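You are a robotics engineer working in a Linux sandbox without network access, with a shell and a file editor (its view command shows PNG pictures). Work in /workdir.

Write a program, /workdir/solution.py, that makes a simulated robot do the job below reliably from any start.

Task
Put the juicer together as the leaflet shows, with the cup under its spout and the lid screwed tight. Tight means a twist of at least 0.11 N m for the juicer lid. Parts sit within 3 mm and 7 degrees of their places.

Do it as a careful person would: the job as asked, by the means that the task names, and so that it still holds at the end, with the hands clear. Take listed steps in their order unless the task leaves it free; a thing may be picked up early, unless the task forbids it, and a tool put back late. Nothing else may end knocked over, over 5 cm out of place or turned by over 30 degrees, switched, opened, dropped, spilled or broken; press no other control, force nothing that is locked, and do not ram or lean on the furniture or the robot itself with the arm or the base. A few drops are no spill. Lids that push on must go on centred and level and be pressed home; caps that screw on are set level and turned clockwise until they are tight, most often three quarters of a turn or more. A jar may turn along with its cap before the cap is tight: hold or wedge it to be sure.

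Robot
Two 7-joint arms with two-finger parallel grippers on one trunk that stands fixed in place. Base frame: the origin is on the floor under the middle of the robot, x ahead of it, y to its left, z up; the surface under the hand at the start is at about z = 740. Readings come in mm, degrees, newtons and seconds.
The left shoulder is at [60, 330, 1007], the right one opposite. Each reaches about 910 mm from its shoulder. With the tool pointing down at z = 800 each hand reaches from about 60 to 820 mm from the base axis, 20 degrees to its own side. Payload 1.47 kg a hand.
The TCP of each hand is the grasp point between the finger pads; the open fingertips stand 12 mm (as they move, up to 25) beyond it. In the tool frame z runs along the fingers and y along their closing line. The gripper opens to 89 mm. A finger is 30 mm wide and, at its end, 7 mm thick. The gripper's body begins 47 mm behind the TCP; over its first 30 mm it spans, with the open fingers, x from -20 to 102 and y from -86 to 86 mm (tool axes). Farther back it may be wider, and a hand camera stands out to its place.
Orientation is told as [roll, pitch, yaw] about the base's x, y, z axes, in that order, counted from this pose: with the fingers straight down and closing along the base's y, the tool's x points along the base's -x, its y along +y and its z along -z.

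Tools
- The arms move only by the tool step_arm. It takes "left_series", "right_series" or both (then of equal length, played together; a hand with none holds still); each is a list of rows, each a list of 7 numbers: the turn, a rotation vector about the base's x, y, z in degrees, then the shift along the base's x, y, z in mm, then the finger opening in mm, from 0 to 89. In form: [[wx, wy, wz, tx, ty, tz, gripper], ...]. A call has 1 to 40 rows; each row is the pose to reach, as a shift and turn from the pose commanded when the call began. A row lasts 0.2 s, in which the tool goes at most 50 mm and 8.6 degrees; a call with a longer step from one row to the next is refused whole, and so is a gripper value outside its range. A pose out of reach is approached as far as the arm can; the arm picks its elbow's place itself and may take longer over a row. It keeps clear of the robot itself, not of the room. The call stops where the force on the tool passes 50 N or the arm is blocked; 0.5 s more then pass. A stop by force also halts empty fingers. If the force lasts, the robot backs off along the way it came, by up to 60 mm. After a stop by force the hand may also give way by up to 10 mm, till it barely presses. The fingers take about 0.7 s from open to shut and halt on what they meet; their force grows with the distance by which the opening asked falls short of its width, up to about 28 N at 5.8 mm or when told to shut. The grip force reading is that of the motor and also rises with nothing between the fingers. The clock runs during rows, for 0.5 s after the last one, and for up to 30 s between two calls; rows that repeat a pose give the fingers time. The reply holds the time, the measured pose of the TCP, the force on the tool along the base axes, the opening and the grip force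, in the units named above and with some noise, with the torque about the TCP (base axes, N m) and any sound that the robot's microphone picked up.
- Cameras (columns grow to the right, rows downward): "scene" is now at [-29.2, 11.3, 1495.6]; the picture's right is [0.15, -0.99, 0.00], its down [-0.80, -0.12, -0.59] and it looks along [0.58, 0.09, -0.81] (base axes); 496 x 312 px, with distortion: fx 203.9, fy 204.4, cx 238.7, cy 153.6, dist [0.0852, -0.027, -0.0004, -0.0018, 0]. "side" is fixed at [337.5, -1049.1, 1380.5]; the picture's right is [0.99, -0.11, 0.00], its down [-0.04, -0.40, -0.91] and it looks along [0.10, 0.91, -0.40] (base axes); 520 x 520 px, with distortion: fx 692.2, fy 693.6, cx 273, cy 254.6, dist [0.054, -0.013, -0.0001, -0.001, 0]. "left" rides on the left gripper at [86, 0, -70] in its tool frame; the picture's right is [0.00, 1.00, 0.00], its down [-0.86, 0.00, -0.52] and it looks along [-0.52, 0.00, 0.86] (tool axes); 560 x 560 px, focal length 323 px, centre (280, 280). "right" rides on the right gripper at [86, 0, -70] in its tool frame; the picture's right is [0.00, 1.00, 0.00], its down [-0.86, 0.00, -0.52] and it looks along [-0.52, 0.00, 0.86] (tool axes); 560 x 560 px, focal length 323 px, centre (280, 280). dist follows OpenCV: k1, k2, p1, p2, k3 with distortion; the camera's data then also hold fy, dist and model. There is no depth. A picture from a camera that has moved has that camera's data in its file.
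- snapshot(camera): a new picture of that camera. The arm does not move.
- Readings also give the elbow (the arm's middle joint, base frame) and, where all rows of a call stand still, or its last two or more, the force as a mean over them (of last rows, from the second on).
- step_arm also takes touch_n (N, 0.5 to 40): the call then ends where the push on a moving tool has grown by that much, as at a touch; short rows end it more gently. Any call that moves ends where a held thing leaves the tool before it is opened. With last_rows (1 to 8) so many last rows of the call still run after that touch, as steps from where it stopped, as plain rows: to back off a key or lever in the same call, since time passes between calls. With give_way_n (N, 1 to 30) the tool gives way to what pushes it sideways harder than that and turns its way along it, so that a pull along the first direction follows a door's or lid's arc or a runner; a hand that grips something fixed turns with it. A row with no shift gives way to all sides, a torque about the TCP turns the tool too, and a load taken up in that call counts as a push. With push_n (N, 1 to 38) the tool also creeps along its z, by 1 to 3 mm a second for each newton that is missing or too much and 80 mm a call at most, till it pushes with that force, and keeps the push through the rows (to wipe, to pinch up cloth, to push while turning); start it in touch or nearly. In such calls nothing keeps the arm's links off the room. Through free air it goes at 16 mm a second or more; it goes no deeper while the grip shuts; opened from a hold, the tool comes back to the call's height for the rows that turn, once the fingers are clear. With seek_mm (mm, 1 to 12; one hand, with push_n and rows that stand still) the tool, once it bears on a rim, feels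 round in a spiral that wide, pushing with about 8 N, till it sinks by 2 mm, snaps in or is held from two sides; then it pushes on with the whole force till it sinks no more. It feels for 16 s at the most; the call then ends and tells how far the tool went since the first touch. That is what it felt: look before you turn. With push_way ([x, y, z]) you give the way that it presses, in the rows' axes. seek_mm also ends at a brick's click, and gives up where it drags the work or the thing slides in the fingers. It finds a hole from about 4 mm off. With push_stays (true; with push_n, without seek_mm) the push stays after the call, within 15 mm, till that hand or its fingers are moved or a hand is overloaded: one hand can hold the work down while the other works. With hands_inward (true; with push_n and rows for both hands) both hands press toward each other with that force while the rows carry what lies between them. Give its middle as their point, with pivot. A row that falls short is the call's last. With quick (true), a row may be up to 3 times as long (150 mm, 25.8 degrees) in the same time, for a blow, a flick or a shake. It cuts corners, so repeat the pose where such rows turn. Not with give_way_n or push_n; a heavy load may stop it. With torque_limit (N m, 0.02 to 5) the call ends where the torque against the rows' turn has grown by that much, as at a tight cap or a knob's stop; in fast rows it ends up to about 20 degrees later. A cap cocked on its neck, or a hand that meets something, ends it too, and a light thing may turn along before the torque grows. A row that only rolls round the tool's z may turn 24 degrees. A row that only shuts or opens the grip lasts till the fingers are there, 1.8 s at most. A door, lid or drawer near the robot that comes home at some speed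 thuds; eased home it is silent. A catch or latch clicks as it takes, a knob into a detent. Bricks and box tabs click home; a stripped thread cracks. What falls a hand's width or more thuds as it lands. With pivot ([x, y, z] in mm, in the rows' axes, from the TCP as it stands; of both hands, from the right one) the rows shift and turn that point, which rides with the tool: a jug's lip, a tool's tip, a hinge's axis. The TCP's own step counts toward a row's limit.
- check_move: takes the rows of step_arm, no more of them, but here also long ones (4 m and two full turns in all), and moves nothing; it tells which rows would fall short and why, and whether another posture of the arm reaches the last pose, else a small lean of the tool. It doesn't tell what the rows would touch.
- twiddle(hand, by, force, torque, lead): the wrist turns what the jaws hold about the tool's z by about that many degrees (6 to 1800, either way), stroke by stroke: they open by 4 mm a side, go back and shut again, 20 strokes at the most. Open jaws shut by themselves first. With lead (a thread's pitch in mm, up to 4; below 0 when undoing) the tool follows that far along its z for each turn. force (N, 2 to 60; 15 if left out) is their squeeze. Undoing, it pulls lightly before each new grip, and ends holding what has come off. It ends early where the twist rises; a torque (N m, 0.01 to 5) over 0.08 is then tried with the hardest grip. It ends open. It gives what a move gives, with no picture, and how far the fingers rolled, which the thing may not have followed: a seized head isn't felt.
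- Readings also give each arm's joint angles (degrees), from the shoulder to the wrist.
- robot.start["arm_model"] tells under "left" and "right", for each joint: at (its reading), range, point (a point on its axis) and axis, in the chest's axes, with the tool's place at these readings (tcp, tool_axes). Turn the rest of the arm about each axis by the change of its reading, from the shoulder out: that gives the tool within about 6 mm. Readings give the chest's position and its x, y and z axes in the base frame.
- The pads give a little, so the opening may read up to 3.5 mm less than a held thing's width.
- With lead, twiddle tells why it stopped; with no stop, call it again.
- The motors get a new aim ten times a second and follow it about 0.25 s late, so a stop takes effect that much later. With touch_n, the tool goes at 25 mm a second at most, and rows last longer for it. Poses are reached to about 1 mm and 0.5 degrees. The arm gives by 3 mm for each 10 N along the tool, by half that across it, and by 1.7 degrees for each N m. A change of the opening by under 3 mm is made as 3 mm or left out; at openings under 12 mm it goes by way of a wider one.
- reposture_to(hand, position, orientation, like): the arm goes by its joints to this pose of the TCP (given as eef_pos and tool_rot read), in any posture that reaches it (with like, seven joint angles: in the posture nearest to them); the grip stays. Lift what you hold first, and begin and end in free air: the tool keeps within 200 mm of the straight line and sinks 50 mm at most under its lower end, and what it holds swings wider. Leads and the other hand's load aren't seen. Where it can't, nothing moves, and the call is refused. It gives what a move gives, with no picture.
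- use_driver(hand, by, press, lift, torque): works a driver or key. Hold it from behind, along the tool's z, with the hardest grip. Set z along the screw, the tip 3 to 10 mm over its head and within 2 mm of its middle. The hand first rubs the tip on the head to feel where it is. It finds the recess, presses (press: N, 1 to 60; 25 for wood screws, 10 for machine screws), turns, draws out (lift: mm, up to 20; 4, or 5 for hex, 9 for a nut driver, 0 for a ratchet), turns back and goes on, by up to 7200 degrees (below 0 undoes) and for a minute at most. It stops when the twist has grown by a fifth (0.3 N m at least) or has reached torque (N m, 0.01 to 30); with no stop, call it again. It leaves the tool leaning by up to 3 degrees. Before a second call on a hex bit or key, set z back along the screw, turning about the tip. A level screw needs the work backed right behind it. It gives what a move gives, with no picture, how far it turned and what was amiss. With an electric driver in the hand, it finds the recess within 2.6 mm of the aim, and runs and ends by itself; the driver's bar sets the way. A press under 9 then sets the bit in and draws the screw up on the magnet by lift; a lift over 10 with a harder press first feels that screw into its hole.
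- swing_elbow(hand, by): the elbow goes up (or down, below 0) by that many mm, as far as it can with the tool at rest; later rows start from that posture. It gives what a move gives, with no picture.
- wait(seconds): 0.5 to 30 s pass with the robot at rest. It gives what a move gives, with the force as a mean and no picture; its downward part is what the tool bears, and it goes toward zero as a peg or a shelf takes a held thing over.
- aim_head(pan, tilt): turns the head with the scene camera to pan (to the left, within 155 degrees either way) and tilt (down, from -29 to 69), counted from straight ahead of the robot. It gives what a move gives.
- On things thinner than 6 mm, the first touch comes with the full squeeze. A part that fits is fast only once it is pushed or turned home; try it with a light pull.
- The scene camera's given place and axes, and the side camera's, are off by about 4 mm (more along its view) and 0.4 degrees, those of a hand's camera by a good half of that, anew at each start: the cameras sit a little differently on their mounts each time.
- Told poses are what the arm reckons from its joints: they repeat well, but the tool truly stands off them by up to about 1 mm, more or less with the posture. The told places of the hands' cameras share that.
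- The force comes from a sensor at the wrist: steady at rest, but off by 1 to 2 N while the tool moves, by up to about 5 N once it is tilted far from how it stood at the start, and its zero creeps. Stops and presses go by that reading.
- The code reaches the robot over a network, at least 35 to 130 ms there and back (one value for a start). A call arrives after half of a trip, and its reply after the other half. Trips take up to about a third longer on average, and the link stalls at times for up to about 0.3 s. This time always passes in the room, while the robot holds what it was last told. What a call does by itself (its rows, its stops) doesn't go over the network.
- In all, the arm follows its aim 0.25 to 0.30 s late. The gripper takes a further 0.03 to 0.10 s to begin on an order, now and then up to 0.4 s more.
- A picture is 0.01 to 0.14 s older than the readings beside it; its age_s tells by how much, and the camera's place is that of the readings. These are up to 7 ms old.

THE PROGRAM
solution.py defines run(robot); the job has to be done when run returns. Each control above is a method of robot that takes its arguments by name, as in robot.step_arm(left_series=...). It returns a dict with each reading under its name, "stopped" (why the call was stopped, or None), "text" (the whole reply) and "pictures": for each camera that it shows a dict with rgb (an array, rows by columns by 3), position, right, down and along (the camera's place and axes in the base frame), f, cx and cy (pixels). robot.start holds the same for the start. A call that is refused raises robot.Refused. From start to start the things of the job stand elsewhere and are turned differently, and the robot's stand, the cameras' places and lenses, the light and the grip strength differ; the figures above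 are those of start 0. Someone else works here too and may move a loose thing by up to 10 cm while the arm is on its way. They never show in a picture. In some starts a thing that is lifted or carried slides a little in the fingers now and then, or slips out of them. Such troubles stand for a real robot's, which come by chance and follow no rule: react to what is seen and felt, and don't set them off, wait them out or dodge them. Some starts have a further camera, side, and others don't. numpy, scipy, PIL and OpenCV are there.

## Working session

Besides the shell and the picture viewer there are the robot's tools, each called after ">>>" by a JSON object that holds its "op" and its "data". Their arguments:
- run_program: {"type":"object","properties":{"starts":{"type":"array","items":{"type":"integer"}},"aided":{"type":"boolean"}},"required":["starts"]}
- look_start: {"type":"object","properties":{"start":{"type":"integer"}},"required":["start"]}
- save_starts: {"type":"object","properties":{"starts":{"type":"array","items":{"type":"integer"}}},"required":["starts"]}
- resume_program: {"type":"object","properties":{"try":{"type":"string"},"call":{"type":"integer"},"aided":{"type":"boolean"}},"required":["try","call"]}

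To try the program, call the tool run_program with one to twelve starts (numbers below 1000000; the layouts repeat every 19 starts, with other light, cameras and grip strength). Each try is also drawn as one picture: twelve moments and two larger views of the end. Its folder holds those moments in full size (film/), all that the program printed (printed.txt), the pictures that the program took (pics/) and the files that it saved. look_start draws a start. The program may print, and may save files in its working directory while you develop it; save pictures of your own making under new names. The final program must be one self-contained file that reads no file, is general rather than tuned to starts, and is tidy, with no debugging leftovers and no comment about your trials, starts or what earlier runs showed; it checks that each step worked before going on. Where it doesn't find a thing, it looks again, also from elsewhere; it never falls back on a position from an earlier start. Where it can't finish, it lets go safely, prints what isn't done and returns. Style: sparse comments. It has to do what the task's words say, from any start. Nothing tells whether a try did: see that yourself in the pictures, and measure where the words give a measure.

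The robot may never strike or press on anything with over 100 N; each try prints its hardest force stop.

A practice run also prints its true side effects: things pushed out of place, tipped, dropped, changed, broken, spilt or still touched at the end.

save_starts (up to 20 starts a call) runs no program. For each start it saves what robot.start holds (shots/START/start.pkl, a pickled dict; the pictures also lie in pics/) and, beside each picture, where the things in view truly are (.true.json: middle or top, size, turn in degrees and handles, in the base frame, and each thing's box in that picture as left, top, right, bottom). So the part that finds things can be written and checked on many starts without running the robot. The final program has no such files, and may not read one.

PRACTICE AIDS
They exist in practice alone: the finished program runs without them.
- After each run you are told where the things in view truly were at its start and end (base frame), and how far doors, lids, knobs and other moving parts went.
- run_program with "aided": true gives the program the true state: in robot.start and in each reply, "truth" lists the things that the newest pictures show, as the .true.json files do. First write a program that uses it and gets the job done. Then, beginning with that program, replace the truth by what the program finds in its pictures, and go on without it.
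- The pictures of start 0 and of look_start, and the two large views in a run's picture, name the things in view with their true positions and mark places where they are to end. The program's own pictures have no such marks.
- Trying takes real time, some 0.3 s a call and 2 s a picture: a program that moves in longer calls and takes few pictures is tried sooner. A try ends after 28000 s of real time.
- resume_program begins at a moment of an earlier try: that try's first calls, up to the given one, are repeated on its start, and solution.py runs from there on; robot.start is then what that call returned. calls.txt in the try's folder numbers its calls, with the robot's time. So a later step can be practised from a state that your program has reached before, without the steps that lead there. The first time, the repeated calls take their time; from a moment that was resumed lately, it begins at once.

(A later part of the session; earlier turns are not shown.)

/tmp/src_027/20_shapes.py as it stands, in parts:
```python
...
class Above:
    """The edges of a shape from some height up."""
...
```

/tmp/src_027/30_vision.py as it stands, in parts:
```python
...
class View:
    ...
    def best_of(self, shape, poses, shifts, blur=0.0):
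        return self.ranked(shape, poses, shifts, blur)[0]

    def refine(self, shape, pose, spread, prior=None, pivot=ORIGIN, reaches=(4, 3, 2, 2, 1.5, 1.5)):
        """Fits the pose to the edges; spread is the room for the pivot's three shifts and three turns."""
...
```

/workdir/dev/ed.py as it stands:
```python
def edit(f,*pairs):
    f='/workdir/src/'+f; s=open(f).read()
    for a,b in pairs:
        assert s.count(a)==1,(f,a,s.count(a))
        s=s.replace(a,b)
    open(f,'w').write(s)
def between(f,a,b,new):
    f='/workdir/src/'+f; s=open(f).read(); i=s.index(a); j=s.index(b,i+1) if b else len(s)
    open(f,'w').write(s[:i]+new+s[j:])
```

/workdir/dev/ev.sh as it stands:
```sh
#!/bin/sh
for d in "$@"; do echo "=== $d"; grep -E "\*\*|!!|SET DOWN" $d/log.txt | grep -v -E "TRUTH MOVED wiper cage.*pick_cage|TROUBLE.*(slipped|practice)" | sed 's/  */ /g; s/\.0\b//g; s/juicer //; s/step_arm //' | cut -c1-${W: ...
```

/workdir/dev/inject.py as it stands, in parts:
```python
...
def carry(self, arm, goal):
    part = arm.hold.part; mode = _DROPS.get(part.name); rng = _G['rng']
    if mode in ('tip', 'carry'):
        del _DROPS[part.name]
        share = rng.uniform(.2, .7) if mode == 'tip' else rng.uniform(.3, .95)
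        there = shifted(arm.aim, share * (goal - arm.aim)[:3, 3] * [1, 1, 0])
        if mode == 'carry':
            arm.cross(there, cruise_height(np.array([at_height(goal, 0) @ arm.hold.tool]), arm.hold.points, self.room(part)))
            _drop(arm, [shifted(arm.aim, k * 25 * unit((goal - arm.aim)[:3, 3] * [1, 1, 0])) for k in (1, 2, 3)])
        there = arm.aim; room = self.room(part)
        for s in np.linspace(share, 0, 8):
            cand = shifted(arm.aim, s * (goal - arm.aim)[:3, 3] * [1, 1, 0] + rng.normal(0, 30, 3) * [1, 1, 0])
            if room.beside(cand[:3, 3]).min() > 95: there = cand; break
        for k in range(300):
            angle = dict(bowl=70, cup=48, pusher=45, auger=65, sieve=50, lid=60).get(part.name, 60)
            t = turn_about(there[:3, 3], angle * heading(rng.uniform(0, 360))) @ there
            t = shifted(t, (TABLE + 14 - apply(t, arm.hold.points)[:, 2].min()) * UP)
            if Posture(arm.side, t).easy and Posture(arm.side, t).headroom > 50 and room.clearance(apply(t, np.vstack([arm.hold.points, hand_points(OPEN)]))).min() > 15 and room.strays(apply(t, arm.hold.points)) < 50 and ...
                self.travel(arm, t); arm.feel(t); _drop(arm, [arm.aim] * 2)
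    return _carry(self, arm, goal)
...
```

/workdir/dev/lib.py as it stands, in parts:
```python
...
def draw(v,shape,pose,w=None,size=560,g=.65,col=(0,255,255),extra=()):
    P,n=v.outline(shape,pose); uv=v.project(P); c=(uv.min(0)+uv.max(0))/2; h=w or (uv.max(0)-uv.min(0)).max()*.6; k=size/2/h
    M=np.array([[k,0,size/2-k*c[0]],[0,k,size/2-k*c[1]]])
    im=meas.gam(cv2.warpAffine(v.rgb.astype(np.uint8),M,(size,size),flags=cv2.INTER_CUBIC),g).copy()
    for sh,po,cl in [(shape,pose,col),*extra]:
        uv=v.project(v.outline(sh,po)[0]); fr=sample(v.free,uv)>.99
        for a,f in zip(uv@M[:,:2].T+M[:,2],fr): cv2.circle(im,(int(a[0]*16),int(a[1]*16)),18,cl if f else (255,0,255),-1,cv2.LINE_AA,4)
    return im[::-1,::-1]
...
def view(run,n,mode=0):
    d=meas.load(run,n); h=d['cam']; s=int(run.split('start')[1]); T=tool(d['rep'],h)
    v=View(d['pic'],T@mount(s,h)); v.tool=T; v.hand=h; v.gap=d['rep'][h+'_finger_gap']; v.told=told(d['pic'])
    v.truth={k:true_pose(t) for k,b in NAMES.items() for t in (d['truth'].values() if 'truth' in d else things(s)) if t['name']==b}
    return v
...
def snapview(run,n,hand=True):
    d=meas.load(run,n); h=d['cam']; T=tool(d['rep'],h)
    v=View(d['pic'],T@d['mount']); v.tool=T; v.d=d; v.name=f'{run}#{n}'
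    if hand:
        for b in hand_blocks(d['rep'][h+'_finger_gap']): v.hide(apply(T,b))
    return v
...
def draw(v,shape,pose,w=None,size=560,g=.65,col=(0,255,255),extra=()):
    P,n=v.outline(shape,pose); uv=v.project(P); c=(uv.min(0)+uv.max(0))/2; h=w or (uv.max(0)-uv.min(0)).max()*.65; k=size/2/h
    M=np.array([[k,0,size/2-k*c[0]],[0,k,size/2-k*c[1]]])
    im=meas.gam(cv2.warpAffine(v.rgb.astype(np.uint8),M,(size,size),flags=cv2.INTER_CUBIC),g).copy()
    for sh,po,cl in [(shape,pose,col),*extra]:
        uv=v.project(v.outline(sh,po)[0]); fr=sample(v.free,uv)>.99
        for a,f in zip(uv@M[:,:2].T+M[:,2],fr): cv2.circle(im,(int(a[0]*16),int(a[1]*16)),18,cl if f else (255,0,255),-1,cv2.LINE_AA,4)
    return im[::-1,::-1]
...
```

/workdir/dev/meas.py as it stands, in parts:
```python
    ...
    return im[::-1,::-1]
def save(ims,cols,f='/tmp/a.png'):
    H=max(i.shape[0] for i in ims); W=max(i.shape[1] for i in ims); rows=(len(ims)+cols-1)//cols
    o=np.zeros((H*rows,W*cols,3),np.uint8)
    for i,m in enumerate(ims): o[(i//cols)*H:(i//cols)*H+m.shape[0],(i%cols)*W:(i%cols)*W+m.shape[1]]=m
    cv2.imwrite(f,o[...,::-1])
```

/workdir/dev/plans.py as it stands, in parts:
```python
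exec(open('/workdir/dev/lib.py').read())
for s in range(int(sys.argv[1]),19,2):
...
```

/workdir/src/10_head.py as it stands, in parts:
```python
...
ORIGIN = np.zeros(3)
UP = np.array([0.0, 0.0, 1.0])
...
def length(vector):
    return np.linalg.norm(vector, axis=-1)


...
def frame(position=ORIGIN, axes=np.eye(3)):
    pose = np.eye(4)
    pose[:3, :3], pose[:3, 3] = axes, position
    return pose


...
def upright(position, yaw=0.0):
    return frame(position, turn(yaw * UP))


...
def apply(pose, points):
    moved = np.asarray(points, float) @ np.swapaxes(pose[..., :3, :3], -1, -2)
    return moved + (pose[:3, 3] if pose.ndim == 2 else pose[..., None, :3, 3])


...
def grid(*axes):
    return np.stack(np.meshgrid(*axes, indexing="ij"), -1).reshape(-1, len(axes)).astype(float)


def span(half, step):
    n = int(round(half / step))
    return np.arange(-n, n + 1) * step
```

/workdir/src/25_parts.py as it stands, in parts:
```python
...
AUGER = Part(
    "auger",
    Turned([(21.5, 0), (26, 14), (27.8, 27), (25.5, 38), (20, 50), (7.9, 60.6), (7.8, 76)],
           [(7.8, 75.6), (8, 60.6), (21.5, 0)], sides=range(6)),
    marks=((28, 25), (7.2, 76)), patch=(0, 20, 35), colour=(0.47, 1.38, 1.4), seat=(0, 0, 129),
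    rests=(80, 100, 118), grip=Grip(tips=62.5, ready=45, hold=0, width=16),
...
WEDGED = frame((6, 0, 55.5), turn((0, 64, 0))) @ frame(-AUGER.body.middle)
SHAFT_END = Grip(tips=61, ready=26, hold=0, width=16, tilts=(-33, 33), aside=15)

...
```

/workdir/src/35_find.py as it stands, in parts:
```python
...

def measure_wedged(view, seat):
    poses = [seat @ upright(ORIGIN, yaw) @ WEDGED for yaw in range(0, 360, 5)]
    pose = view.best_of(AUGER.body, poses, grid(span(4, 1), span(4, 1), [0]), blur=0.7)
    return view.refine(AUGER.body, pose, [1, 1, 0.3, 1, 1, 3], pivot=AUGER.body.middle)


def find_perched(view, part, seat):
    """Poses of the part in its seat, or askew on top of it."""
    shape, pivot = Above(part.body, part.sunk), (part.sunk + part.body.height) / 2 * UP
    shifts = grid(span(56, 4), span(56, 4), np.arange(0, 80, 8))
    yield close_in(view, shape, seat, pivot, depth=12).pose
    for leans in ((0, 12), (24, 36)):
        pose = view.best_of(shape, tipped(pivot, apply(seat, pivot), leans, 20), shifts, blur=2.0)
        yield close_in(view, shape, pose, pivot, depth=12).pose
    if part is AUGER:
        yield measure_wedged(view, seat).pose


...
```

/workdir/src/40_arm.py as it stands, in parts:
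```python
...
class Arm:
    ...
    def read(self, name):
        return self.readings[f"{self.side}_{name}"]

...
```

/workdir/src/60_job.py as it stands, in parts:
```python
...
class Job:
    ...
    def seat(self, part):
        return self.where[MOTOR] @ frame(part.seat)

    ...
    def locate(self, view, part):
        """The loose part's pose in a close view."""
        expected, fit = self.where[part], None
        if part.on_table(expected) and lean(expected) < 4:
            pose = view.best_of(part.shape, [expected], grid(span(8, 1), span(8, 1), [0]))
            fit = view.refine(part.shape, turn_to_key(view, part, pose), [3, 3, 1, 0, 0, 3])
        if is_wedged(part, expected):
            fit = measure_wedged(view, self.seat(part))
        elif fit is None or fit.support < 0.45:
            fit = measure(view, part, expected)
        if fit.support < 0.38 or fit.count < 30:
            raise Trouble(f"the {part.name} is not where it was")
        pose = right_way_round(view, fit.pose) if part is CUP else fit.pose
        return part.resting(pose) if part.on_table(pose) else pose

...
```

```bash
cd /workdir && W=135 dev/ev.sh runs/028_start{0,1,2,3,10,12,14,15} | sed 's/TRUTH MOVED/TM/; s/\*\* //'; sed 's/  */ /g; s/\.0\b//g; s/juicer //; s/step_arm //' runs/028_start3/log.txt | cut -c1-150 | awk '/INJECTED drop of auger/,0' | grep -v reposture | head -24
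```

```text
=== runs/028_start0
[92 180s] INJECTED drop of bowl at [544.2 384.6 816.8]
[93 181s] TM bowl [596, 414, 830] -> [662, 469, 782] tilt 0 during pick_bowl l [544. 385. 817.]
[107 252s] FOUND #21 bowl [660. 494. 782.] err [1.9 1.1 0. ] lean 0/0 dyaw -0.6
[122 288s] CALL the bowl slipped out of the fingers at [ 585.9 288.6 1015.3]
[123 289s] TM bowl [661, 469, 966] -> [614, 378, 782] tilt 0 during recover_bowl l [ 586. 288. 1051.]
[134 362s] FOUND #27 bowl [594. 392. 782.] err [0.6 2. 0. ] lean 0/0 dyaw -0
[197 489s] SET DOWN [380. 100.]
[253 579s] INJECTED drop of auger at [ 565.4 175.7 1061.6]
[254 581s] TM auger [565, 175, 1012] -> [540, 152, 924] tilt 64 during insert_auger l [ 565. 175. 1062.]
[266 632s] FOUND #53 auger [540. 151. 925.] err [-0.4 -1.1 1.3] lean 64.1/64
[281 677s] SET DOWN [500. -80.]
=== runs/028_start1
[37 84s] SET DOWN [400. 40.]
[97 179s] INJECTED drop of bowl at [634.8 373.1 854.8]
[98 181s] TM bowl [662, 429, 838] -> [645, 433, 782] tilt 0 during pick_bowl l [635. 373. 856.]
[113 249s] FOUND #20 bowl [654. 456. 782.] err [0.4 0.3 0. ] lean 0/0 dyaw -0.4
[128 288s] CALL the bowl slipped out of the fingers at [ 591.5 286.4 1013.4]
[129 290s] TM bowl [644, 433, 960] -> [610, 298, 782] tilt 0 during recover_bowl l [ 591. 286. 1049.]
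[129 290s] TM wiper cage [461, 365, 768] -> [427, 383, 768] tilt 0 during recover_bowl l [ 591. 286. 1049.]
[141 365s] FOUND #26 bowl [605. 322. 782.] err [1. 1.3 0. ] lean 0/0 dyaw -0.1
[169 428s] !! TROUBLE in locate the cage is not where it was #32 sup 0.31/341
[181 462s] FOUND #35 cage [427. 384. 768.] err [0.4 0.5 0. ] lean 0/0
[222 539s] SET DOWN [400. 40.]
[276 621s] INJECTED drop of auger at [ 511.7 133.9 1064. ]
[277 622s] TM auger [511, 134, 1014] -> [525, 149, 907] tilt 0 during insert_auger l [ 512. 134. 1064.]
[289 678s] FOUND #56 auger [524. 150. 907.] err [-0.5 1.3 0.3] lean 2.2/0
=== runs/028_start2
[25 64s] TM juice cup [630, -156, 782] -> [592, -193, 782] tilt 0 during pick_cup r [ 632. -156. 884.]
[26 66s] TM juice cup [592, -193, 782] -> [569, -215, 782] tilt 0 during wait pick_cup r [ 632. -156. 885.]
[27 66s] !! TROUBLE in locate the cup is not where it was #5 sup 0.16/163
[43 107s] FOUND #8 cup [ 568. -215. 782.] err [-1.3 -0.2 0.5] lean 0/0
[94 196s] INJECTED drop of bowl at [440.5 240.7 867.4]
[95 198s] TM bowl [508, 231, 826] -> [476, 230, 796] tilt 41 during pick_bowl l [441. 241. 868.]
[97 200s] TM bowl [476, 230, 796] -> [474, 204, 782] tilt 0 during recover_bowl l [426. 271. 879.]
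[109 270s] FOUND #20 bowl [449. 206. 782.] err [-0.6 0.9 0. ] lean 0/0 dyaw -0.1
[120 316s] CALL the bowl slipped out of the fingers at [475.4 157.2 871.4]
[121 318s] TM bowl [473, 204, 782] -> [475, 193, 782] tilt 0 during recover_bowl l [475. 157. 906.]
[134 397s] FOUND #25 bowl [451. 197. 782.] err [0.1 0.6 0. ] lean 0/0 dyaw -0
[226 556s] INJECTED drop of auger at [ 359.6 85.6 1061.9]
[227 557s] TM auger [359, 86, 1012] -> [362, 120, 925] tilt 64 during insert_auger l [ 359. 85. 1062.]
[240 615s] FOUND #47 auger [361. 120. 925.] err [-0.6 -0.3 -0.4] lean 64.1/64
[253 654s] SET DOWN [520. -60.]
[307 735s] INJECTED drop of lid at [ 321.6 111. 1052. ]
[308 737s] TM lid [322, 111, 1018] -> [110, 110, 781] tilt 116 during insert_lid l [ 322. 111. 1052.]
[387 1236s] FOUND #80 lid False 
=== runs/028_start3
[52 104s] TM bowl [544, 294, 782] -> [526, 321, 782] tilt 0 during pick_bowl l [481. 295. 891.]
[53 105s] TM bowl [526, 321, 782] -> [515, 338, 782] tilt 0 during wait pick_bowl l [481. 295. 892.]
[54 105s] !! TROUBLE in locate the bowl is not where it was #10 sup 0.16/407
[66 164s] FOUND #13 bowl [505. 360. 782.] err [1.1 1. 0. ] lean 0/0 dyaw 0.3
[84 219s] INJECTED drop of bowl at [522.2 249.8 879.3]
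[85 221s] TM bowl [536, 206, 826] -> [542, 203, 782] tilt 0 during pick_bowl l [522. 250. 879.]
[98 288s] FOUND #19 bowl [527. 222. 782.] err [0.5 0.5 0. ] lean 0/0 dyaw 0.6
[196 468s] INJECTED drop of auger at [ 474.8 45. 1061.6]
[197 469s] TM auger [474, 45, 1011] -> [498, 58, 924] tilt 64 during insert_auger l [ 475. 45. 1062.]
[210 526s] FOUND #41 auger [498. 57. 925.] err [ 0.4 -0.5 1. ] lean 64/64
=== runs/028_start10
[75 152s] INJECTED drop of bowl at [652.2 302.4 887. ]
[76 153s] TM bowl [694, 279, 830] -> [597, 276, 782] tilt 0 during pick_bowl l [652. 302. 887.]
[92 227s] FOUND #16 bowl [615. 258. 782.] err [ 1.4 -0.3 0. ] lean 0/0 dyaw -0.2
[185 389s] INJECTED drop of auger at [ 606.4 93.1 1063.5]
[186 390s] TM auger [606, 93, 1014] -> [620, 128, 925] tilt 64 during insert_auger l [ 607. 94. 1063.]
[210 495s] FOUND #39 auger [621. 127. 925.] err [ 0.9 -0.6 -0.1] lean 64.2/64
[217 524s] !! TROUBLE in attempt no hand can bring the auger #41 sup 0.51/91
[231 580s] FOUND #44 auger [621. 127. 925.] err [ 1.1 -0.8 -0. ] lean 64.6/64
[239 612s] !! TROUBLE in attempt no hand can bring the auger #46 sup 0.46/94
[254 672s] FOUND #49 auger [621. 127. 925.] err [ 1.4 -1.2 -0. ] lean 64.9/64
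[262 702s] !! TROUBLE in attempt no hand can bring the auger #51 sup 0.45/93
[275 754s] FOUND #54 auger [622. 127. 925.] err [ 1.5 -1.3 -0. ] lean 64.8/64
[298 812s] !! TROUBLE in attempt no hand can bring the auger #59 sup 0.49/95
[312 867s] FOUND #62 auger [621. 127. 925.] err [ 1.2 -0.8 -0.1] lean 64.6/64
=== runs/028_start12
[70 120s] INJECTED drop of bowl at [529.8 292.4 880. ]
[71 122s] TM bowl [521, 252, 839] -> [502, 246, 782] tilt 0 during pick_bowl l [530. 292. 880.]
[84 186s] FOUND #17 bowl [526. 254. 782.] err [1.1 1.9 0. ] lean 0/0 dyaw -0.1
[149 310s] SET DOWN [440. 0.]
[204 391s] INJECTED drop of auger at [ 608.6 106.3 1061.9]
[205 392s] TM auger [607, 105, 1013] -> [612, 112, 907] tilt 0 during insert_auger l [ 609. 106. 1062.]
[226 494s] FOUND #44 auger [613. 113. 911.] err [0.6 1.2 3.7] lean 2.4/0
[250 548s] !! NOT SEATED #49 sup 0.73/101 [0.3 1.8 5.9] err [1.1 4.2 5.7] lean 0.6/0 TRUE [-1. -1.] [869, 945]
=== runs/028_start14
[150 239s] INJECTED drop of auger at [ 453.1 21.9 1060.3]
[151 240s] TM auger [453, 22, 1011] -> [463, 26, 907] tilt 0 during insert_auger l [ 453. 22. 1061.]
[163 297s] FOUND #32 auger [462. 27. 909.] err [-0.6 1.2 1.7] lean 1.8/0
[217 394s] INJECTED drop of lid at [ 429.3 2.3 1053.4]
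[218 396s] TM lid [429, 2, 1019] -> [193, -145, 372] tilt 86 during insert_lid r [ 429. 2. 1054.]
[219 397s] TM lid [193, -145, 372] -> [214, -420, 51] tilt 104 during insert_lid r [ 429. 2. 1053.]
[220 399s] TM lid [214, -420, 51] -> [122, -289, 41] tilt 116 during recover_lid r [ 429. 2. 1088.]
[298 910s] FOUND #63 lid False 
=== runs/028_start15
[155 260s] INJECTED drop of auger at [ 502.2 -17.2 1061.6]
[156 261s] TM auger [502, -15, 1012] -> [501, -30, 907] tilt 0 during insert_auger r [ 502. -17. 1062.]
[172 326s] FOUND #32 auger [501. -32. 908.] err [-0.3 -1.5 0.6] lean 1.8/0
[196 468s] ** INJECTED drop of auger at [ 474.8 45. 1061.6]
[197 469s] ** TRUTH MOVED auger [474, 45, 1011] -> [498, 58, 924] tilt 64 during insert_auger l [ 475. 45. 1062.]
[198 470s] !! TROUBLE in insert the auger was dropped for practice #38 sup 0.70/64
[198 470s] RECOVER auger None [ 474.8 45. 1061.6]
[204 476s] sorted #39 ['auger 0.21 [497. 57. 925.] 64']
[207 503s] sorted #40 ['auger 0.45 [498. 57. 925.] 64']
[210 526s] sorted #41 ['auger 0.67 [498. 57. 925.] 64']
[210 526s] ** FOUND #41 auger [498. 57. 925.] err [ 0.4 -0.5 1. ] lean 64/64
[210 526s] PICK auger left yaw -148 tilt 31 beta 33 room 163 j [18. 28. 0. 82. 23. 91. 46.]
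[214 553s] locate #42 sup 0.65/95 err [0.5 0.4 1. ] lean 63.1/64
[217 556s] locate #43 sup 0.47/83 err [ 2.5 -0.9 0.9] lean 63.9/64
[217 556s] PICK auger right yaw 169 tilt 34 beta 33 room 168 j [26. 30. 0. 81. 33. 81. 33.]
[224 570s] locate #44 sup 0.46/108 err [-2.2 3.7 0.8] lean 64.1/64
[224 570s] PICK auger left yaw -167 tilt 32 beta 33 room 167 j [18. 27. 0. 83. 24. 92. 29.]
[230 584s] locate #45 sup 0.56/96 err [1.5 0.8 1. ] lean 64.2/64
[233 587s] locate #46 sup 0.41/78 err [-2.5 3.5 0.9] lean 64/64
[233 587s] PICK auger left yaw 95 tilt 31 beta 33 room 356 j [ 19. -2. -0. 126. 38. 50. -91.]
[239 597s] locate #47 sup 0.74/105 err [-0.2 0.1 0.9] lean 63.9/64
[239 597s] PICK auger left yaw -149 tilt 31 beta 33 room 161 j [18. 28. 0. 82. 23. 92. 46.]
[244 606s] locate #48 sup 0.59/96 err [0.9 0. 1. ] lean 63.1/64
[247 609s] locate #49 sup 0.46/83 err [ 2.5 -1.5 0.9] lean 64.1/64
[247 609s] PICK auger right yaw 169 tilt 34 beta 33 room 168 j [26. 30. 0. 81. 33. 81. 32.]
[254 624s] locate #50 sup 0.48/103 err [ 2.2 -3.1 1.1] lean 64/64
[254 624s] PICK auger left yaw -142 tilt 31 beta 33 room 181 j [18. 25. 0. 86. 25. 88. 50.]
```

```bash
cd /workdir && cat > /tmp/t6.py <<'E'
exec(open('/workdir/dev/lib.py').read())
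ims=[]
for run,n0,ns in (('028_start3',41,[42,43,44,45,46,47]),('028_start10',39,[40,41,45,46,50,51])):
    v=snapview(run,n0); seat=v.d['where']['motor']@frame(AUGER.seat); P=snapview(run,ns[0]).d['where']['auger']
    tip=lambda q:apply(q,(0,0,70)).round(1)
    print(run,tip(P))
    for n in ns:
        v=snapview(run,n)
        f=v.refine(AUGER.body,P,[1,1,.3,1,1,2],pivot=AUGER.body.middle)
        sh=Above(AUGER.body,60); g=v.refine(sh,v.best_of(sh,[P],grid(span(3,.5),span(3,.5),[0])),[2,2,.3,.1,.1,.1],pivot=70*UP)
        print(n,round(length(v.eye-P[:3,3])),f'{f.support:.2f}',tip(f.pose),f'{g.support:.2f}/{g.count}',tip(g.pose))
        ims.append(draw(v,AUGER.body,P,size=380))
cv2.imwrite('/tmp/a.png',np.vstack([np.hstack(ims[i:i+4]) for i in (0,4,8)])[...,::-1])
E
python /tmp/t6.py;  sed 's/  */ /g; s/\.0\b//g; s/juicer //; s/step_arm //' runs/028_start10/log.txt | cut -c1-150 | awk '/FOUND #39/,0' | grep -v reposture | head -6; for s in 0 2; do sed 's/  */ /g; s/\.0\b//g; s/juicer //; s/step_arm //' runs/028_start$s/log.txt | cut -c1-150 | awk '/FOUND.*auger/,0' | grep -v reposture | head -11; done
```

```text
028_start3 [522.7  72.8 939. ]
42 239 0.65 [522.7  73.2 939.4] 0.75/43 [522.1  72.9 939. ]
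43 213 0.52 [523.7  73.2 938.7] 0.80/39 [524.6  74.4 938.9]
44 221 0.37 [522.8  72.6 939.2] 0.64/45 [522.4  73.  939. ]
45 238 0.64 [523.4  73.5 938.6] 0.78/44 [523.9  73.8 938.9]
46 214 0.47 [523.   73.4 939. ] 0.63/25 [524.   73.8 939. ]
47 217 0.76 [522.3  73.  939. ] 0.84/45 [522.3  73.1 939. ]
028_start10 [634.  153.  938.9]
40 241 0.54 [633.3 152.9 939.5] 0.72/42 [632.5 151.6 938.9]
41 214 0.49 [634.1 152.8 938.7] 0.59/29 [634.2 153.  938.9]
45 240 0.59 [634.1 153.2 938.7] 0.74/43 [632.4 151.2 938.9]
46 213 0.48 [634.1 152.9 938.6] 0.60/28 [634.3 153.1 938.9]
50 241 0.56 [634.7 153.  938.8] 0.76/42 [632.3 150.8 938.9]
51 215 0.49 [634.1 152.6 938.7] 0.62/25 [634.9 154.3 938.9]
[210 495s] ** FOUND #39 auger [621. 127. 925.] err [ 0.9 -0.6 -0.1] lean 64.2/64
[210 495s] PICK auger left yaw -127 tilt 32 beta 33 room 169 j [ 5. 29. 0. 82. 32. 78. 52.]
[214 521s] locate #40 sup 0.58/91 err [-0.2 -1.9 -0.2] lean 63.7/64
[217 524s] locate #41 sup 0.51/91 err [ 3.7 -4.3 -0.2] lean 63.8/64
[217 524s] !! TROUBLE in attempt no hand can bring the auger #41 sup 0.51/91
[217 524s] RECOVER auger None [634.5 170.2 988.7]
[266 632s] ** FOUND #53 auger [540. 151. 925.] err [-0.4 -1.1 1.3] lean 64.1/64
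[266 632s] PICK auger left yaw -132 tilt 31 beta 33 room 320 j [ 36. 4. 0. 118. -36. 60. 103.]
[272 667s] locate #54 sup 0.66/103 err [0. 0.6 1.3] lean 63.8/64
[275 670s] locate #55 sup 0.58/102 err [ 1.1 -0.8 1.3] lean 63.4/64
[281 677s] hold #56 sup 0.66/59 in hand [26.8 0.1 80.3] gap 15.6 err [ 0.8 -0.6 0.4] lean 63.2/64 j [ 4. 1. 33. 112. -33. 67. 96.]
[281 677s] SET DOWN [500. -80.]
[285 683s] hold #57 sup 0.71/58 in hand [26.4 -0.6 80.8] gap 15.6 err [-0. -0. 0.4] lean 0.8/1 j [ 1. 30. 40. 73. 14. 82. 90.]
[289 696s] l [512.4 -62.7 823. ] F [0.7, 0.4, 1.1] j [ 2. 42. 36. 96. 13. 50. 77.] ["stopped in row 10 (left hand): the force on the tool changed by a
[292 700s] PICK auger left yaw 75 tilt 0 beta 0 room 296 j [ 43. 34. 0. 93. -0. 53. -62.]
[299 713s] locate #58 sup 0.64/102 err [ 0.5 -1. 0. ] lean 0/0
[302 715s] locate #59 sup 0.63/100 err [ 0.5 -0.7 0. ] lean 0/0
[240 615s] ** FOUND #47 auger [361. 120. 925.] err [-0.6 -0.3 -0.4] lean 64.1/64
[240 615s] PICK auger left yaw 76 tilt 31 beta 33 room 400 j [ 13. -22. -0. 143. 35. 64. -109.]
[244 644s] locate #48 sup 0.62/105 err [-0. -0.2 -0.4] lean 64.6/64
[247 646s] locate #49 sup 0.72/104 err [-0.6 -0.5 -0.4] lean 63.7/64
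[253 654s] hold #50 sup 0.60/59 in hand [27.4 -0.9 79.1] gap 15.6 err [ 0.6 -0. 0.3] lean 64.3/64 j [ 31. -27. -16. 138. 25. 69. -96.]
[253 654s] SET DOWN [520. -60.]
[257 660s] hold #51 sup 0.67/60 in hand [26.5 -0.9 79.4] gap 15.6 err [-1.1 -0.5 1.1] lean 2.6/1 j [ 50. 20. 5. 81. -36. 80. -87.]
[261 673s] l [505.2 -70.4 823.3] F [-0.1, 0, 0] j [ 50. 33. 1. 99. -42. 52. -71.] ["stopped in row 9 (left hand): the force on the tool changed by as 
[264 676s] PICK auger left yaw 151 tilt 0 beta 0 room 294 j [40. 34. 0. 93. -0. 53. 11.]
[270 686s] locate #52 sup 0.70/100 err [ 1. -0.1 0. ] lean 0/0
[273 688s] locate #53 sup 0.72/100 err [ 0.7 -0.2 0. ] lean 0/0
```

View /tmp/a.png

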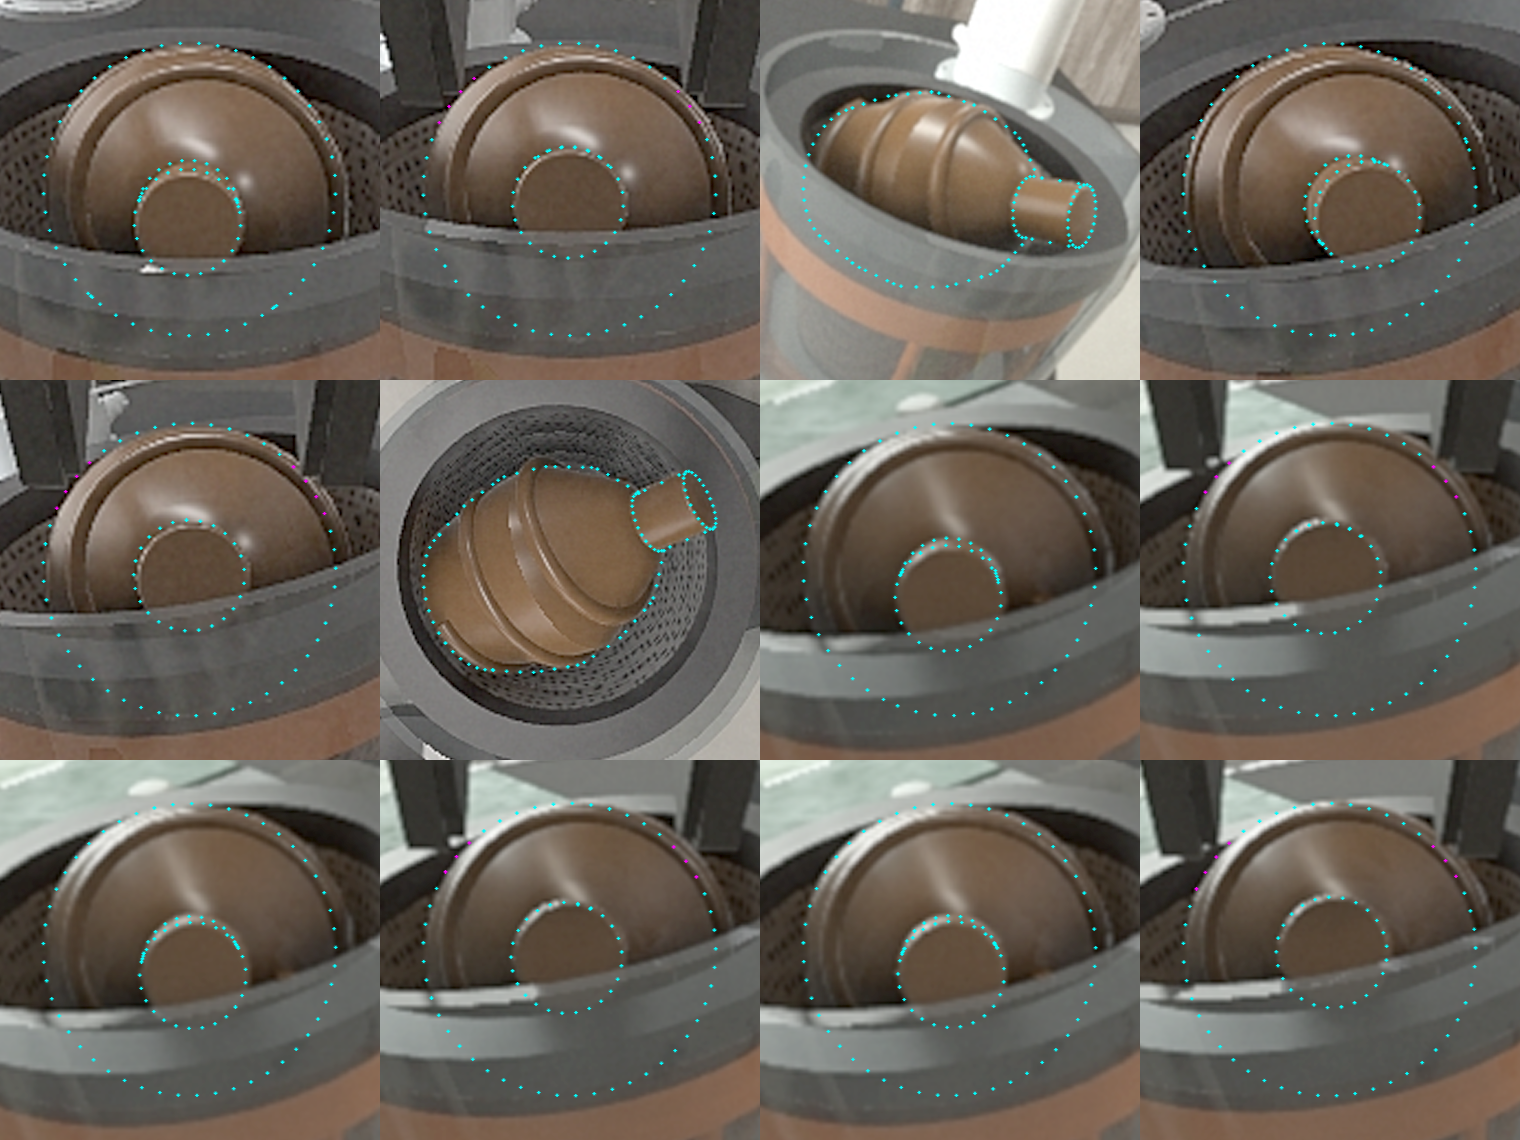

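```bash
cd /workdir && cat > /tmp/e5.py <<'E'
exec(open('/workdir/dev/ed.py').read())
between('35_find.py',"def measure_wedged","def find_perched","")
edit('35_find.py',("""        yield measure_wedged(view, seat).pose
""","""        poses = [seat @ upright(ORIGIN, yaw) @ WEDGED for yaw in range(0, 360, 5)]
        pose = view.best_of(shape, poses, grid(span(4, 1), span(4, 1), [0]), blur=0.7)
        yield view.refine(shape, pose, [1, 1, 0.3, 1, 1, 3], pivot=pivot).pose
"""))
edit('60_job.py',("fit = measure_wedged(view, self.seat(part))","fit = view.refine(Above(part.body, SHAFT_END.tips - 2), expected, [0.5, 0.5, 0.2, 0.2, 0.2, 0.5])"),
("fit.count < 30","fit.count < 20"))
edit('25_parts.py',("tilts=(-33, 33)","tilts=(-33, 33, -39, 39)"))
E
python /tmp/e5.py; cat > /tmp/t6.py <<'E'
exec(open('/workdir/dev/lib.py').read())
for run,n0,ns in (('028_start3',41,[42,43,44,45,46,47]),('028_start10',39,[40,41,45,46,50,51]),('028_start0',53,[54,55]),('028_start2',47,[48,49])):
    P=snapview(run,ns[0]).d['where']['auger']
    tip=lambda q:apply(q,(0,0,70))
    out=[]
    for n in ns:
        v=snapview(run,n)
        g=v.refine(Above(AUGER.body, SHAFT_END.tips - 2), P, [0.5, 0.5, 0.2, 0.2, 0.2, 0.5])
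        out.append(f'{g.support:.2f}/{g.count} {(tip(g.pose)-tip(P)).round(1)}')
    print(run,*out)
E
python /tmp/t6.py; sed -i 's/dict(bowl=70,/dict(bowl=86,/; s/TABLE + 14 - apply/TABLE + (5 if part.key else 14) - apply/' dev/inject.py; dev/inj.sh 5 "dict(bowl=['tip'],auger=['stack'])"
```

```text
028_start3 0.73/43 [-0.3  0.2  0.2] 0.63/39 [ 0.5 -0.1 -0.3] 0.61/45 [-0.   0.1  0.1] 0.74/44 [ 0.4  0.6 -0.3] 0.63/25 [-0.1  0.3 -0.1] 0.82/47 [-0.3  0.3  0. ]
028_start10 0.67/42 [-0.5 -0.2  0.3] 0.59/29 [ 0.1 -0.1  0. ] 0.69/43 [ 0.   0.1 -0.1] 0.60/28 [ 0.2 -0.1 -0. ] 0.67/42 [ 0.6 -0.2 -0.1] 0.57/25 [ 0.2 -0.1 -0. ]
028_start0 0.78/45 [1.3 0.8 0.1] 0.66/47 [0.5 0.6 0.1]
028_start2 0.58/45 [ 0.4  0.1 -0.1] 0.70/47 [-0.3  0.   0. ]
1599 lines
```

>>> {"op": "run_program", "data": {"starts": [1,3,5,6,10,12,13,16], "aided": true}}

```text
start 1: the program ran to its end; ended at 924 s after 415 calls; force stops 0; side effects: none; picture: runs/029_start1/film.png
truly, at the start (base frame, mm): juicer motor middle [566.0, 142.0, 816.0], turned -8.0 degrees; juice cup middle [786.0, -247.0, 782.0], turned 17.0 degrees; juicer bowl middle [609.0, 394.0, 782.0], turned -88.0 degrees; wiper cage middle [461.0, 365.0, 768.0], turned 162.0 degrees; juicer sieve middle [639.0, -142.0, 774.0], turned -96.0 degrees; juicer auger middle [390.0, 148.0, 778.0], turned -159.0 degrees; food pusher middle [495.0, -260.0, 786.0], turned -57.0 degrees; juicer lid middle [379.0, -106.0, 783.0], turned 61.0 degrees
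truly, at the end (base frame, mm): juicer motor middle [566.0, 142.0, 816.0], turned -8.0 degrees; juice cup middle [634.0, 131.0, 794.0], turned 49.0 degrees; juicer bowl middle [549.0, 144.0, 902.0], turned -10.0 degrees; wiper cage middle [525.0, 147.0, 893.0], turned 133.0 degrees; juicer sieve middle [525.0, 148.0, 899.0], turned -67.0 degrees; juicer auger middle [525.0, 148.0, 907.0], turned -173.0 degrees; food pusher middle [526.0, 148.0, 1001.0], turned -29.0 degrees; juicer lid middle [525.0, 148.0, 977.0], turned -173.0 degrees; carrying handle middle [395.0, 685.0, 830.0], turned -90.0 degrees; lolly stick middle [445.0, 685.0, 809.0], turned -90.0 degrees; lolly stick middle [505.0, 685.0, 809.0], turned -90.0 degrees; lolly stick middle [565.0, 685.0, 809.0], turned -90.0 degrees
Setback: the bowl was dropped for practice.
Setback: the auger slipped out of the fingers.
Setback: the auger slipped out of the fingers.
Setback: the auger was dropped for practice.
The auger sits 5.9 mm and 2 degrees off.
Setback: the lid slipped out of the fingers.
The juicer is assembled and its lid is tight.
real 1034 cpu 276

start 3: the program ran to its end; ended at 483 s after 241 calls; force stops 0; side effects: none; picture: runs/029_start3/film.png
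truly, at the start (base frame, mm): juicer motor middle [534.0, 56.0, 816.0], turned 2.0 degrees; juice cup middle [596.0, -308.0, 782.0], turned 89.0 degrees; juicer bowl middle [544.0, 294.0, 782.0], turned -62.0 degrees; wiper cage middle [326.0, 134.0, 768.0], turned -143.0 degrees; juicer sieve middle [658.0, -157.0, 774.0], turned -72.0 degrees; juicer auger middle [396.0, 384.0, 778.0], turned -170.0 degrees; food pusher middle [443.0, -322.0, 786.0], turned -90.0 degrees; juicer lid middle [425.0, -117.0, 783.0], turned -77.0 degrees
truly, at the end (base frame, mm): juicer motor middle [534.0, 56.0, 816.0], turned 1.0 degrees; juice cup middle [604.0, 58.0, 794.0], turned -30.0 degrees; juicer bowl middle [517.0, 56.0, 902.0], turned 0.0 degrees; wiper cage middle [493.0, 56.0, 893.0], turned -145.0 degrees; juicer sieve middle [493.0, 56.0, 899.0], turned -53.0 degrees; juicer auger middle [494.0, 56.0, 907.0], turned 135.0 degrees; food pusher middle [493.0, 57.0, 1001.0], turned -48.0 degrees; juicer lid middle [493.0, 56.0, 977.0], turned 31.0 degrees; carrying handle middle [345.0, 635.0, 830.0], turned -90.0 degrees; lolly stick middle [395.0, 635.0, 809.0], turned -90.0 degrees; lolly stick middle [455.0, 635.0, 809.0], turned -90.0 degrees; lolly stick middle [515.0, 635.0, 809.0], turned -90.0 degrees; stick holder middle [470.0, 635.0, 780.0], turned -90.0 degrees; lolly stick middle [575.0, 635.0, 809.0], turned -90.0 degrees
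Setback: the auger was dropped for practice.
The juicer is assembled and its lid is tight.
real 550 cpu 95

start 5: the program ran to its end; ended at 815 s after 373 calls; force stops 0; side effects: none; picture: runs/029_start5/film.png
truly, at the start (base frame, mm): juicer motor middle [559.0, 85.0, 816.0], turned 15.0 degrees; juice cup middle [679.0, -282.0, 782.0], turned -46.0 degrees; juicer bowl middle [701.0, 373.0, 782.0], turned 0.0 degrees; wiper cage middle [427.0, 283.0, 768.0], turned 99.0 degrees; juicer sieve middle [671.0, -151.0, 774.0], turned -103.0 degrees; juicer auger middle [481.0, 519.0, 778.0], turned 71.0 degrees; food pusher middle [513.0, -305.0, 786.0], turned 175.0 degrees; juicer lid middle [505.0, -155.0, 783.0], turned -59.0 degrees; napkin middle [567.0, -691.0, 757.0], its own corners [[593.0, -604.0, 741.0], [593.0, -728.0, 756.0], [601.0, -842.0, 741.0], [474.0, -628.0, 741.0]], 35% lying open; infuser lid middle [530.0, -960.0, 755.0], turned -90.0 degrees; tea infuser middle [690.0, -905.0, 777.0], turned -90.0 degrees
truly, at the end (base frame, mm): juicer motor middle [559.0, 84.0, 816.0], turned 15.0 degrees; juice cup middle [625.0, 102.0, 794.0], turned -141.0 degrees; juicer bowl middle [543.0, 79.0, 902.0], turned 12.0 degrees; wiper cage middle [519.0, 73.0, 893.0], turned 83.0 degrees; juicer sieve middle [519.0, 74.0, 899.0], turned -109.0 degrees; juicer auger middle [519.0, 74.0, 907.0], turned 27.0 degrees; food pusher middle [518.0, 74.0, 1001.0], turned 131.0 degrees; juicer lid middle [519.0, 74.0, 977.0], turned 43.0 degrees; carrying handle middle [445.0, 685.0, 830.0], turned -90.0 degrees; lolly stick middle [495.0, 685.0, 809.0], turned -90.0 degrees; lolly stick middle [555.0, 685.0, 809.0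], turned -90.0 degrees
Setback: the bowl was dropped for practice.
Setback: the bowl is not where it was.
Setback: the auger was dropped for practice.
The juicer is assembled and its lid is tight.
real 963 cpu 242

start 6: the program ran to its end; ended at 646 s after 292 calls; force stops 0; side effects: none; picture: runs/029_start6/film.png
truly, at the start (base frame, mm): juicer motor middle [504.0, 57.0, 816.0], turned 27.0 degrees; juice cup middle [763.0, -318.0, 782.0], turned 131.0 degrees; juicer bowl middle [566.0, 349.0, 782.0], turned -92.0 degrees; wiper cage middle [408.0, 265.0, 768.0], turned -2.0 degrees; juicer sieve middle [629.0, -171.0, 774.0], turned -72.0 degrees; juicer auger middle [374.0, 389.0, 778.0], turned 46.0 degrees; food pusher middle [495.0, -318.0, 786.0], turned 97.0 degrees; juicer lid middle [422.0, -154.0, 783.0], turned 173.0 degrees
truly, at the end (base frame, mm): juicer motor middle [504.0, 57.0, 816.0], turned 27.0 degrees; juice cup middle [566.0, 89.0, 794.0], turned 98.0 degrees; juicer bowl middle [489.0, 50.0, 902.0], turned 25.0 degrees; wiper cage middle [467.0, 39.0, 893.0], turned -28.0 degrees; juicer sieve middle [467.0, 39.0, 899.0], turned -37.0 degrees; juicer auger middle [467.0, 39.0, 907.0], turned 0.0 degrees; food pusher middle [467.0, 40.0, 1001.0], turned 134.0 degrees; juicer lid middle [467.0, 39.0, 977.0], turned -73.0 degrees; carrying handle middle [395.0, 635.0, 830.0], turned -90.0 degrees; lolly stick middle [445.0, 635.0, 809.0], turned -90.0 degrees; lolly stick middle [505.0, 635.0, 809.0], turned -90.0 degrees; lolly stick middle [565.0, 635.0, 809.0], turned -90.0 degrees; stick holder middle [520.0, 635.0, 780.0], turned -90.0 degrees
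Setback: the bowl was dropped for practice.
Setback: the auger was dropped for practice.
The juicer is assembled and its lid is tight.
real 767 cpu 167

start 10: the program ran to its end; ended at 482 s after 242 calls; force stops 0; side effects: none; picture: runs/029_start10/film.png
truly, at the start (base frame, mm): juicer motor middle [604.0, 83.0, 816.0], turned -112.0 degrees; juice cup middle [617.0, -264.0, 782.0], turned -42.0 degrees; juicer bowl middle [653.0, 359.0, 782.0], turned 138.0 degrees; wiper cage middle [432.0, 214.0, 768.0], turned -92.0 degrees; juicer sieve middle [583.0, -121.0, 774.0], turned -175.0 degrees; juicer auger middle [491.0, 359.0, 778.0], turned -139.0 degrees; food pusher middle [480.0, -159.0, 786.0], turned -88.0 degrees; juicer lid middle [407.0, -46.0, 783.0], turned -174.0 degrees
truly, at the end (base frame, mm): juicer motor middle [603.0, 83.0, 816.0], turned -113.0 degrees; juice cup middle [575.0, 19.0, 794.0], turned -16.0 degrees; juicer bowl middle [609.0, 99.0, 902.0], turned -116.0 degrees; wiper cage middle [620.0, 120.0, 893.0], turned -99.0 degrees; juicer sieve middle [620.0, 120.0, 899.0], turned -151.0 degrees; juicer auger middle [620.0, 121.0, 907.0], turned -159.0 degrees; food pusher middle [619.0, 120.0, 1001.0], turned -70.0 degrees; juicer lid middle [620.0, 120.0, 977.0], turned -61.0 degrees; carrying handle middle [395.0, 685.0, 830.0], turned -90.0 degrees; lolly stick middle [445.0, 685.0, 809.0], turned -90.0 degrees; lolly stick middle [505.0, 685.0, 809.0], turned -90.0 degrees; lolly stick middle [565.0, 685.0, 809.0], turned -90.0 degrees
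Setback: the auger was dropped for practice.
The juicer is assembled and its lid is tight.
real 569 cpu 100

start 12: the program ran to its end; ended at 619 s after 291 calls; force stops 0; side effects: none; picture: runs/029_start12/film.png
truly, at the start (base frame, mm): juicer motor middle [613.0, 71.0, 816.0], turned -90.0 degrees; juice cup middle [476.0, -7.0, 782.0], turned -1.0 degrees; juicer bowl middle [570.0, 315.0, 782.0], turned -136.0 degrees; wiper cage middle [373.0, 378.0, 768.0], turned -55.0 degrees; juicer sieve middle [603.0, -131.0, 774.0], turned 58.0 degrees; juicer auger middle [344.0, 95.0, 778.0], turned 178.0 degrees; food pusher middle [436.0, 170.0, 786.0], turned -10.0 degrees; juicer lid middle [422.0, -157.0, 783.0], turned -88.0 degrees
truly, at the end (base frame, mm): juicer motor middle [613.0, 71.0, 816.0], turned -90.0 degrees; juice cup middle [613.0, 2.0, 794.0], turned 0.0 degrees; juicer bowl middle [613.0, 88.0, 902.0], turned -90.0 degrees; wiper cage middle [613.0, 113.0, 893.0], turned -74.0 degrees; juicer sieve middle [613.0, 113.0, 899.0], turned 98.0 degrees; juicer auger middle [613.0, 113.0, 907.0], turned 174.0 degrees; food pusher middle [612.0, 111.0, 1001.0], turned -9.0 degrees; juicer lid middle [613.0, 112.0, 977.0], turned 12.0 degrees; carrying handle middle [345.0, 685.0, 830.0], turned -90.0 degrees; lolly stick middle [395.0, 685.0, 809.0], turned -90.0 degrees; lolly stick middle [455.0, 685.0, 809.0], turned -90.0 degrees; lolly stick middle [515.0, 685.0, 809.0], turned -90.0 degrees; lolly stick middle [575.0, 685.0, 809.0], turned -90.0 degrees; stick holder middle [470.0, 685.0, 780.0], turned -90.0 degrees; napkin middle [467.0, -691.0, 757.0], its own corners [[493.0, -604.0, 741.0],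 [493.0, -728.0, 756.0], [501.0, -843.0, 741.0], [374.0, -628.0, 741.0]], 35% lying open
Setback: the auger is not where it was.
Setback: the auger was dropped for practice.
The juicer is assembled and its lid is tight.
real 742 cpu 178

start 13: the program ran to its end; ended at 1013 s after 422 calls; force stops 0; side effects: none; picture: runs/029_start13/film.png
truly, at the start (base frame, mm): juicer motor middle [501.0, -38.0, 816.0], turned -167.0 degrees; juice cup middle [602.0, -413.0, 782.0], turned 34.0 degrees; juicer bowl middle [627.0, 241.0, 782.0], turned -171.0 degrees; wiper cage middle [407.0, 207.0, 768.0], turned 134.0 degrees; juicer sieve middle [572.0, -292.0, 774.0], turned -174.0 degrees; juicer auger middle [368.0, 346.0, 778.0], turned 100.0 degrees; food pusher middle [374.0, -343.0, 786.0], turned -133.0 degrees; juicer lid middle [370.0, -216.0, 783.0], turned -90.0 degrees
truly, at the end (base frame, mm): juicer motor middle [501.0, -38.0, 816.0], turned -167.0 degrees; juice cup middle [434.0, -53.0, 794.0], turned 78.0 degrees; juicer bowl middle [518.0, -33.0, 902.0], turned -169.0 degrees; wiper cage middle [542.0, -30.0, 893.0], turned 114.0 degrees; juicer sieve middle [542.0, -29.0, 899.0], turned -152.0 degrees; juicer auger middle [541.0, -28.0, 907.0], turned 65.0 degrees; food pusher middle [542.0, -28.0, 1001.0], turned -100.0 degrees; juicer lid middle [542.0, -29.0, 977.0], turned 24.0 degrees; carrying handle middle [345.0, 585.0, 830.0], turned -90.0 degrees; lolly stick middle [395.0, 585.0, 809.0], turned -90.0 degrees; lolly stick middle [455.0, 585.0, 809.0], turned -90.0 degrees; lolly stick middle [515.0, 585.0, 809.0], turned -90.0 degrees; stick holder middle [470.0, 585.0, 780.0], turned -90.0 degrees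; lolly stick middle [575.0, 585.0, 809.0], turned -90.0 degrees
Setback: the bowl was dropped for practice.
Setback: the bowl is not where it was.
Setback: the auger slipped out of the fingers.
Setback: the auger was dropped for practice.
The juicer is assembled and its lid is tight.
real 1207 cpu 296

start 16: the program ran to its end; ended at 503 s after 252 calls; force stops 0; side effects: none; picture: runs/029_start16/film.png
truly, at the start (base frame, mm): juicer motor middle [565.0, 17.0, 816.0], turned 101.0 degrees; juice cup middle [475.0, -158.0, 782.0], turned 174.0 degrees; juicer bowl middle [606.0, 239.0, 782.0], turned -86.0 degrees; wiper cage middle [400.0, 315.0, 768.0], turned 88.0 degrees; juicer sieve middle [595.0, -265.0, 774.0], turned 163.0 degrees; juicer auger middle [415.0, 441.0, 778.0], turned 88.0 degrees; food pusher middle [332.0, -21.0, 786.0], turned -161.0 degrees; juicer lid middle [341.0, -168.0, 783.0], turned 10.0 degrees
truly, at the end (base frame, mm): juicer motor middle [565.0, 17.0, 816.0], turned 101.0 degrees; juice cup middle [553.0, 84.0, 794.0], turned 175.0 degrees; juicer bowl middle [568.0, 1.0, 902.0], turned 100.0 degrees; wiper cage middle [572.0, -22.0, 893.0], turned 59.0 degrees; juicer sieve middle [573.0, -23.0, 899.0], turned -177.0 degrees; juicer auger middle [573.0, -23.0, 907.0], turned 31.0 degrees; food pusher middle [572.0, -22.0, 1001.0], turned 179.0 degrees; juicer lid middle [572.0, -23.0, 977.0], turned 99.0 degrees; carrying handle middle [345.0, 635.0, 830.0], turned -90.0 degrees; lolly stick middle [395.0, 635.0, 809.0], turned -90.0 degrees; lolly stick middle [455.0, 635.0, 809.0], turned -90.0 degrees; lolly stick middle [515.0, 635.0, 809.0], turned -90.0 degrees; lolly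 stick middle [575.0, 635.0, 809.0], turned -90.0 degrees; stick holder middle [470.0, 635.0, 780.0], turned -90.0 degrees
Setback: the auger was dropped for practice.
The juicer is assembled and its lid is tight.
real 558 cpu 99
```

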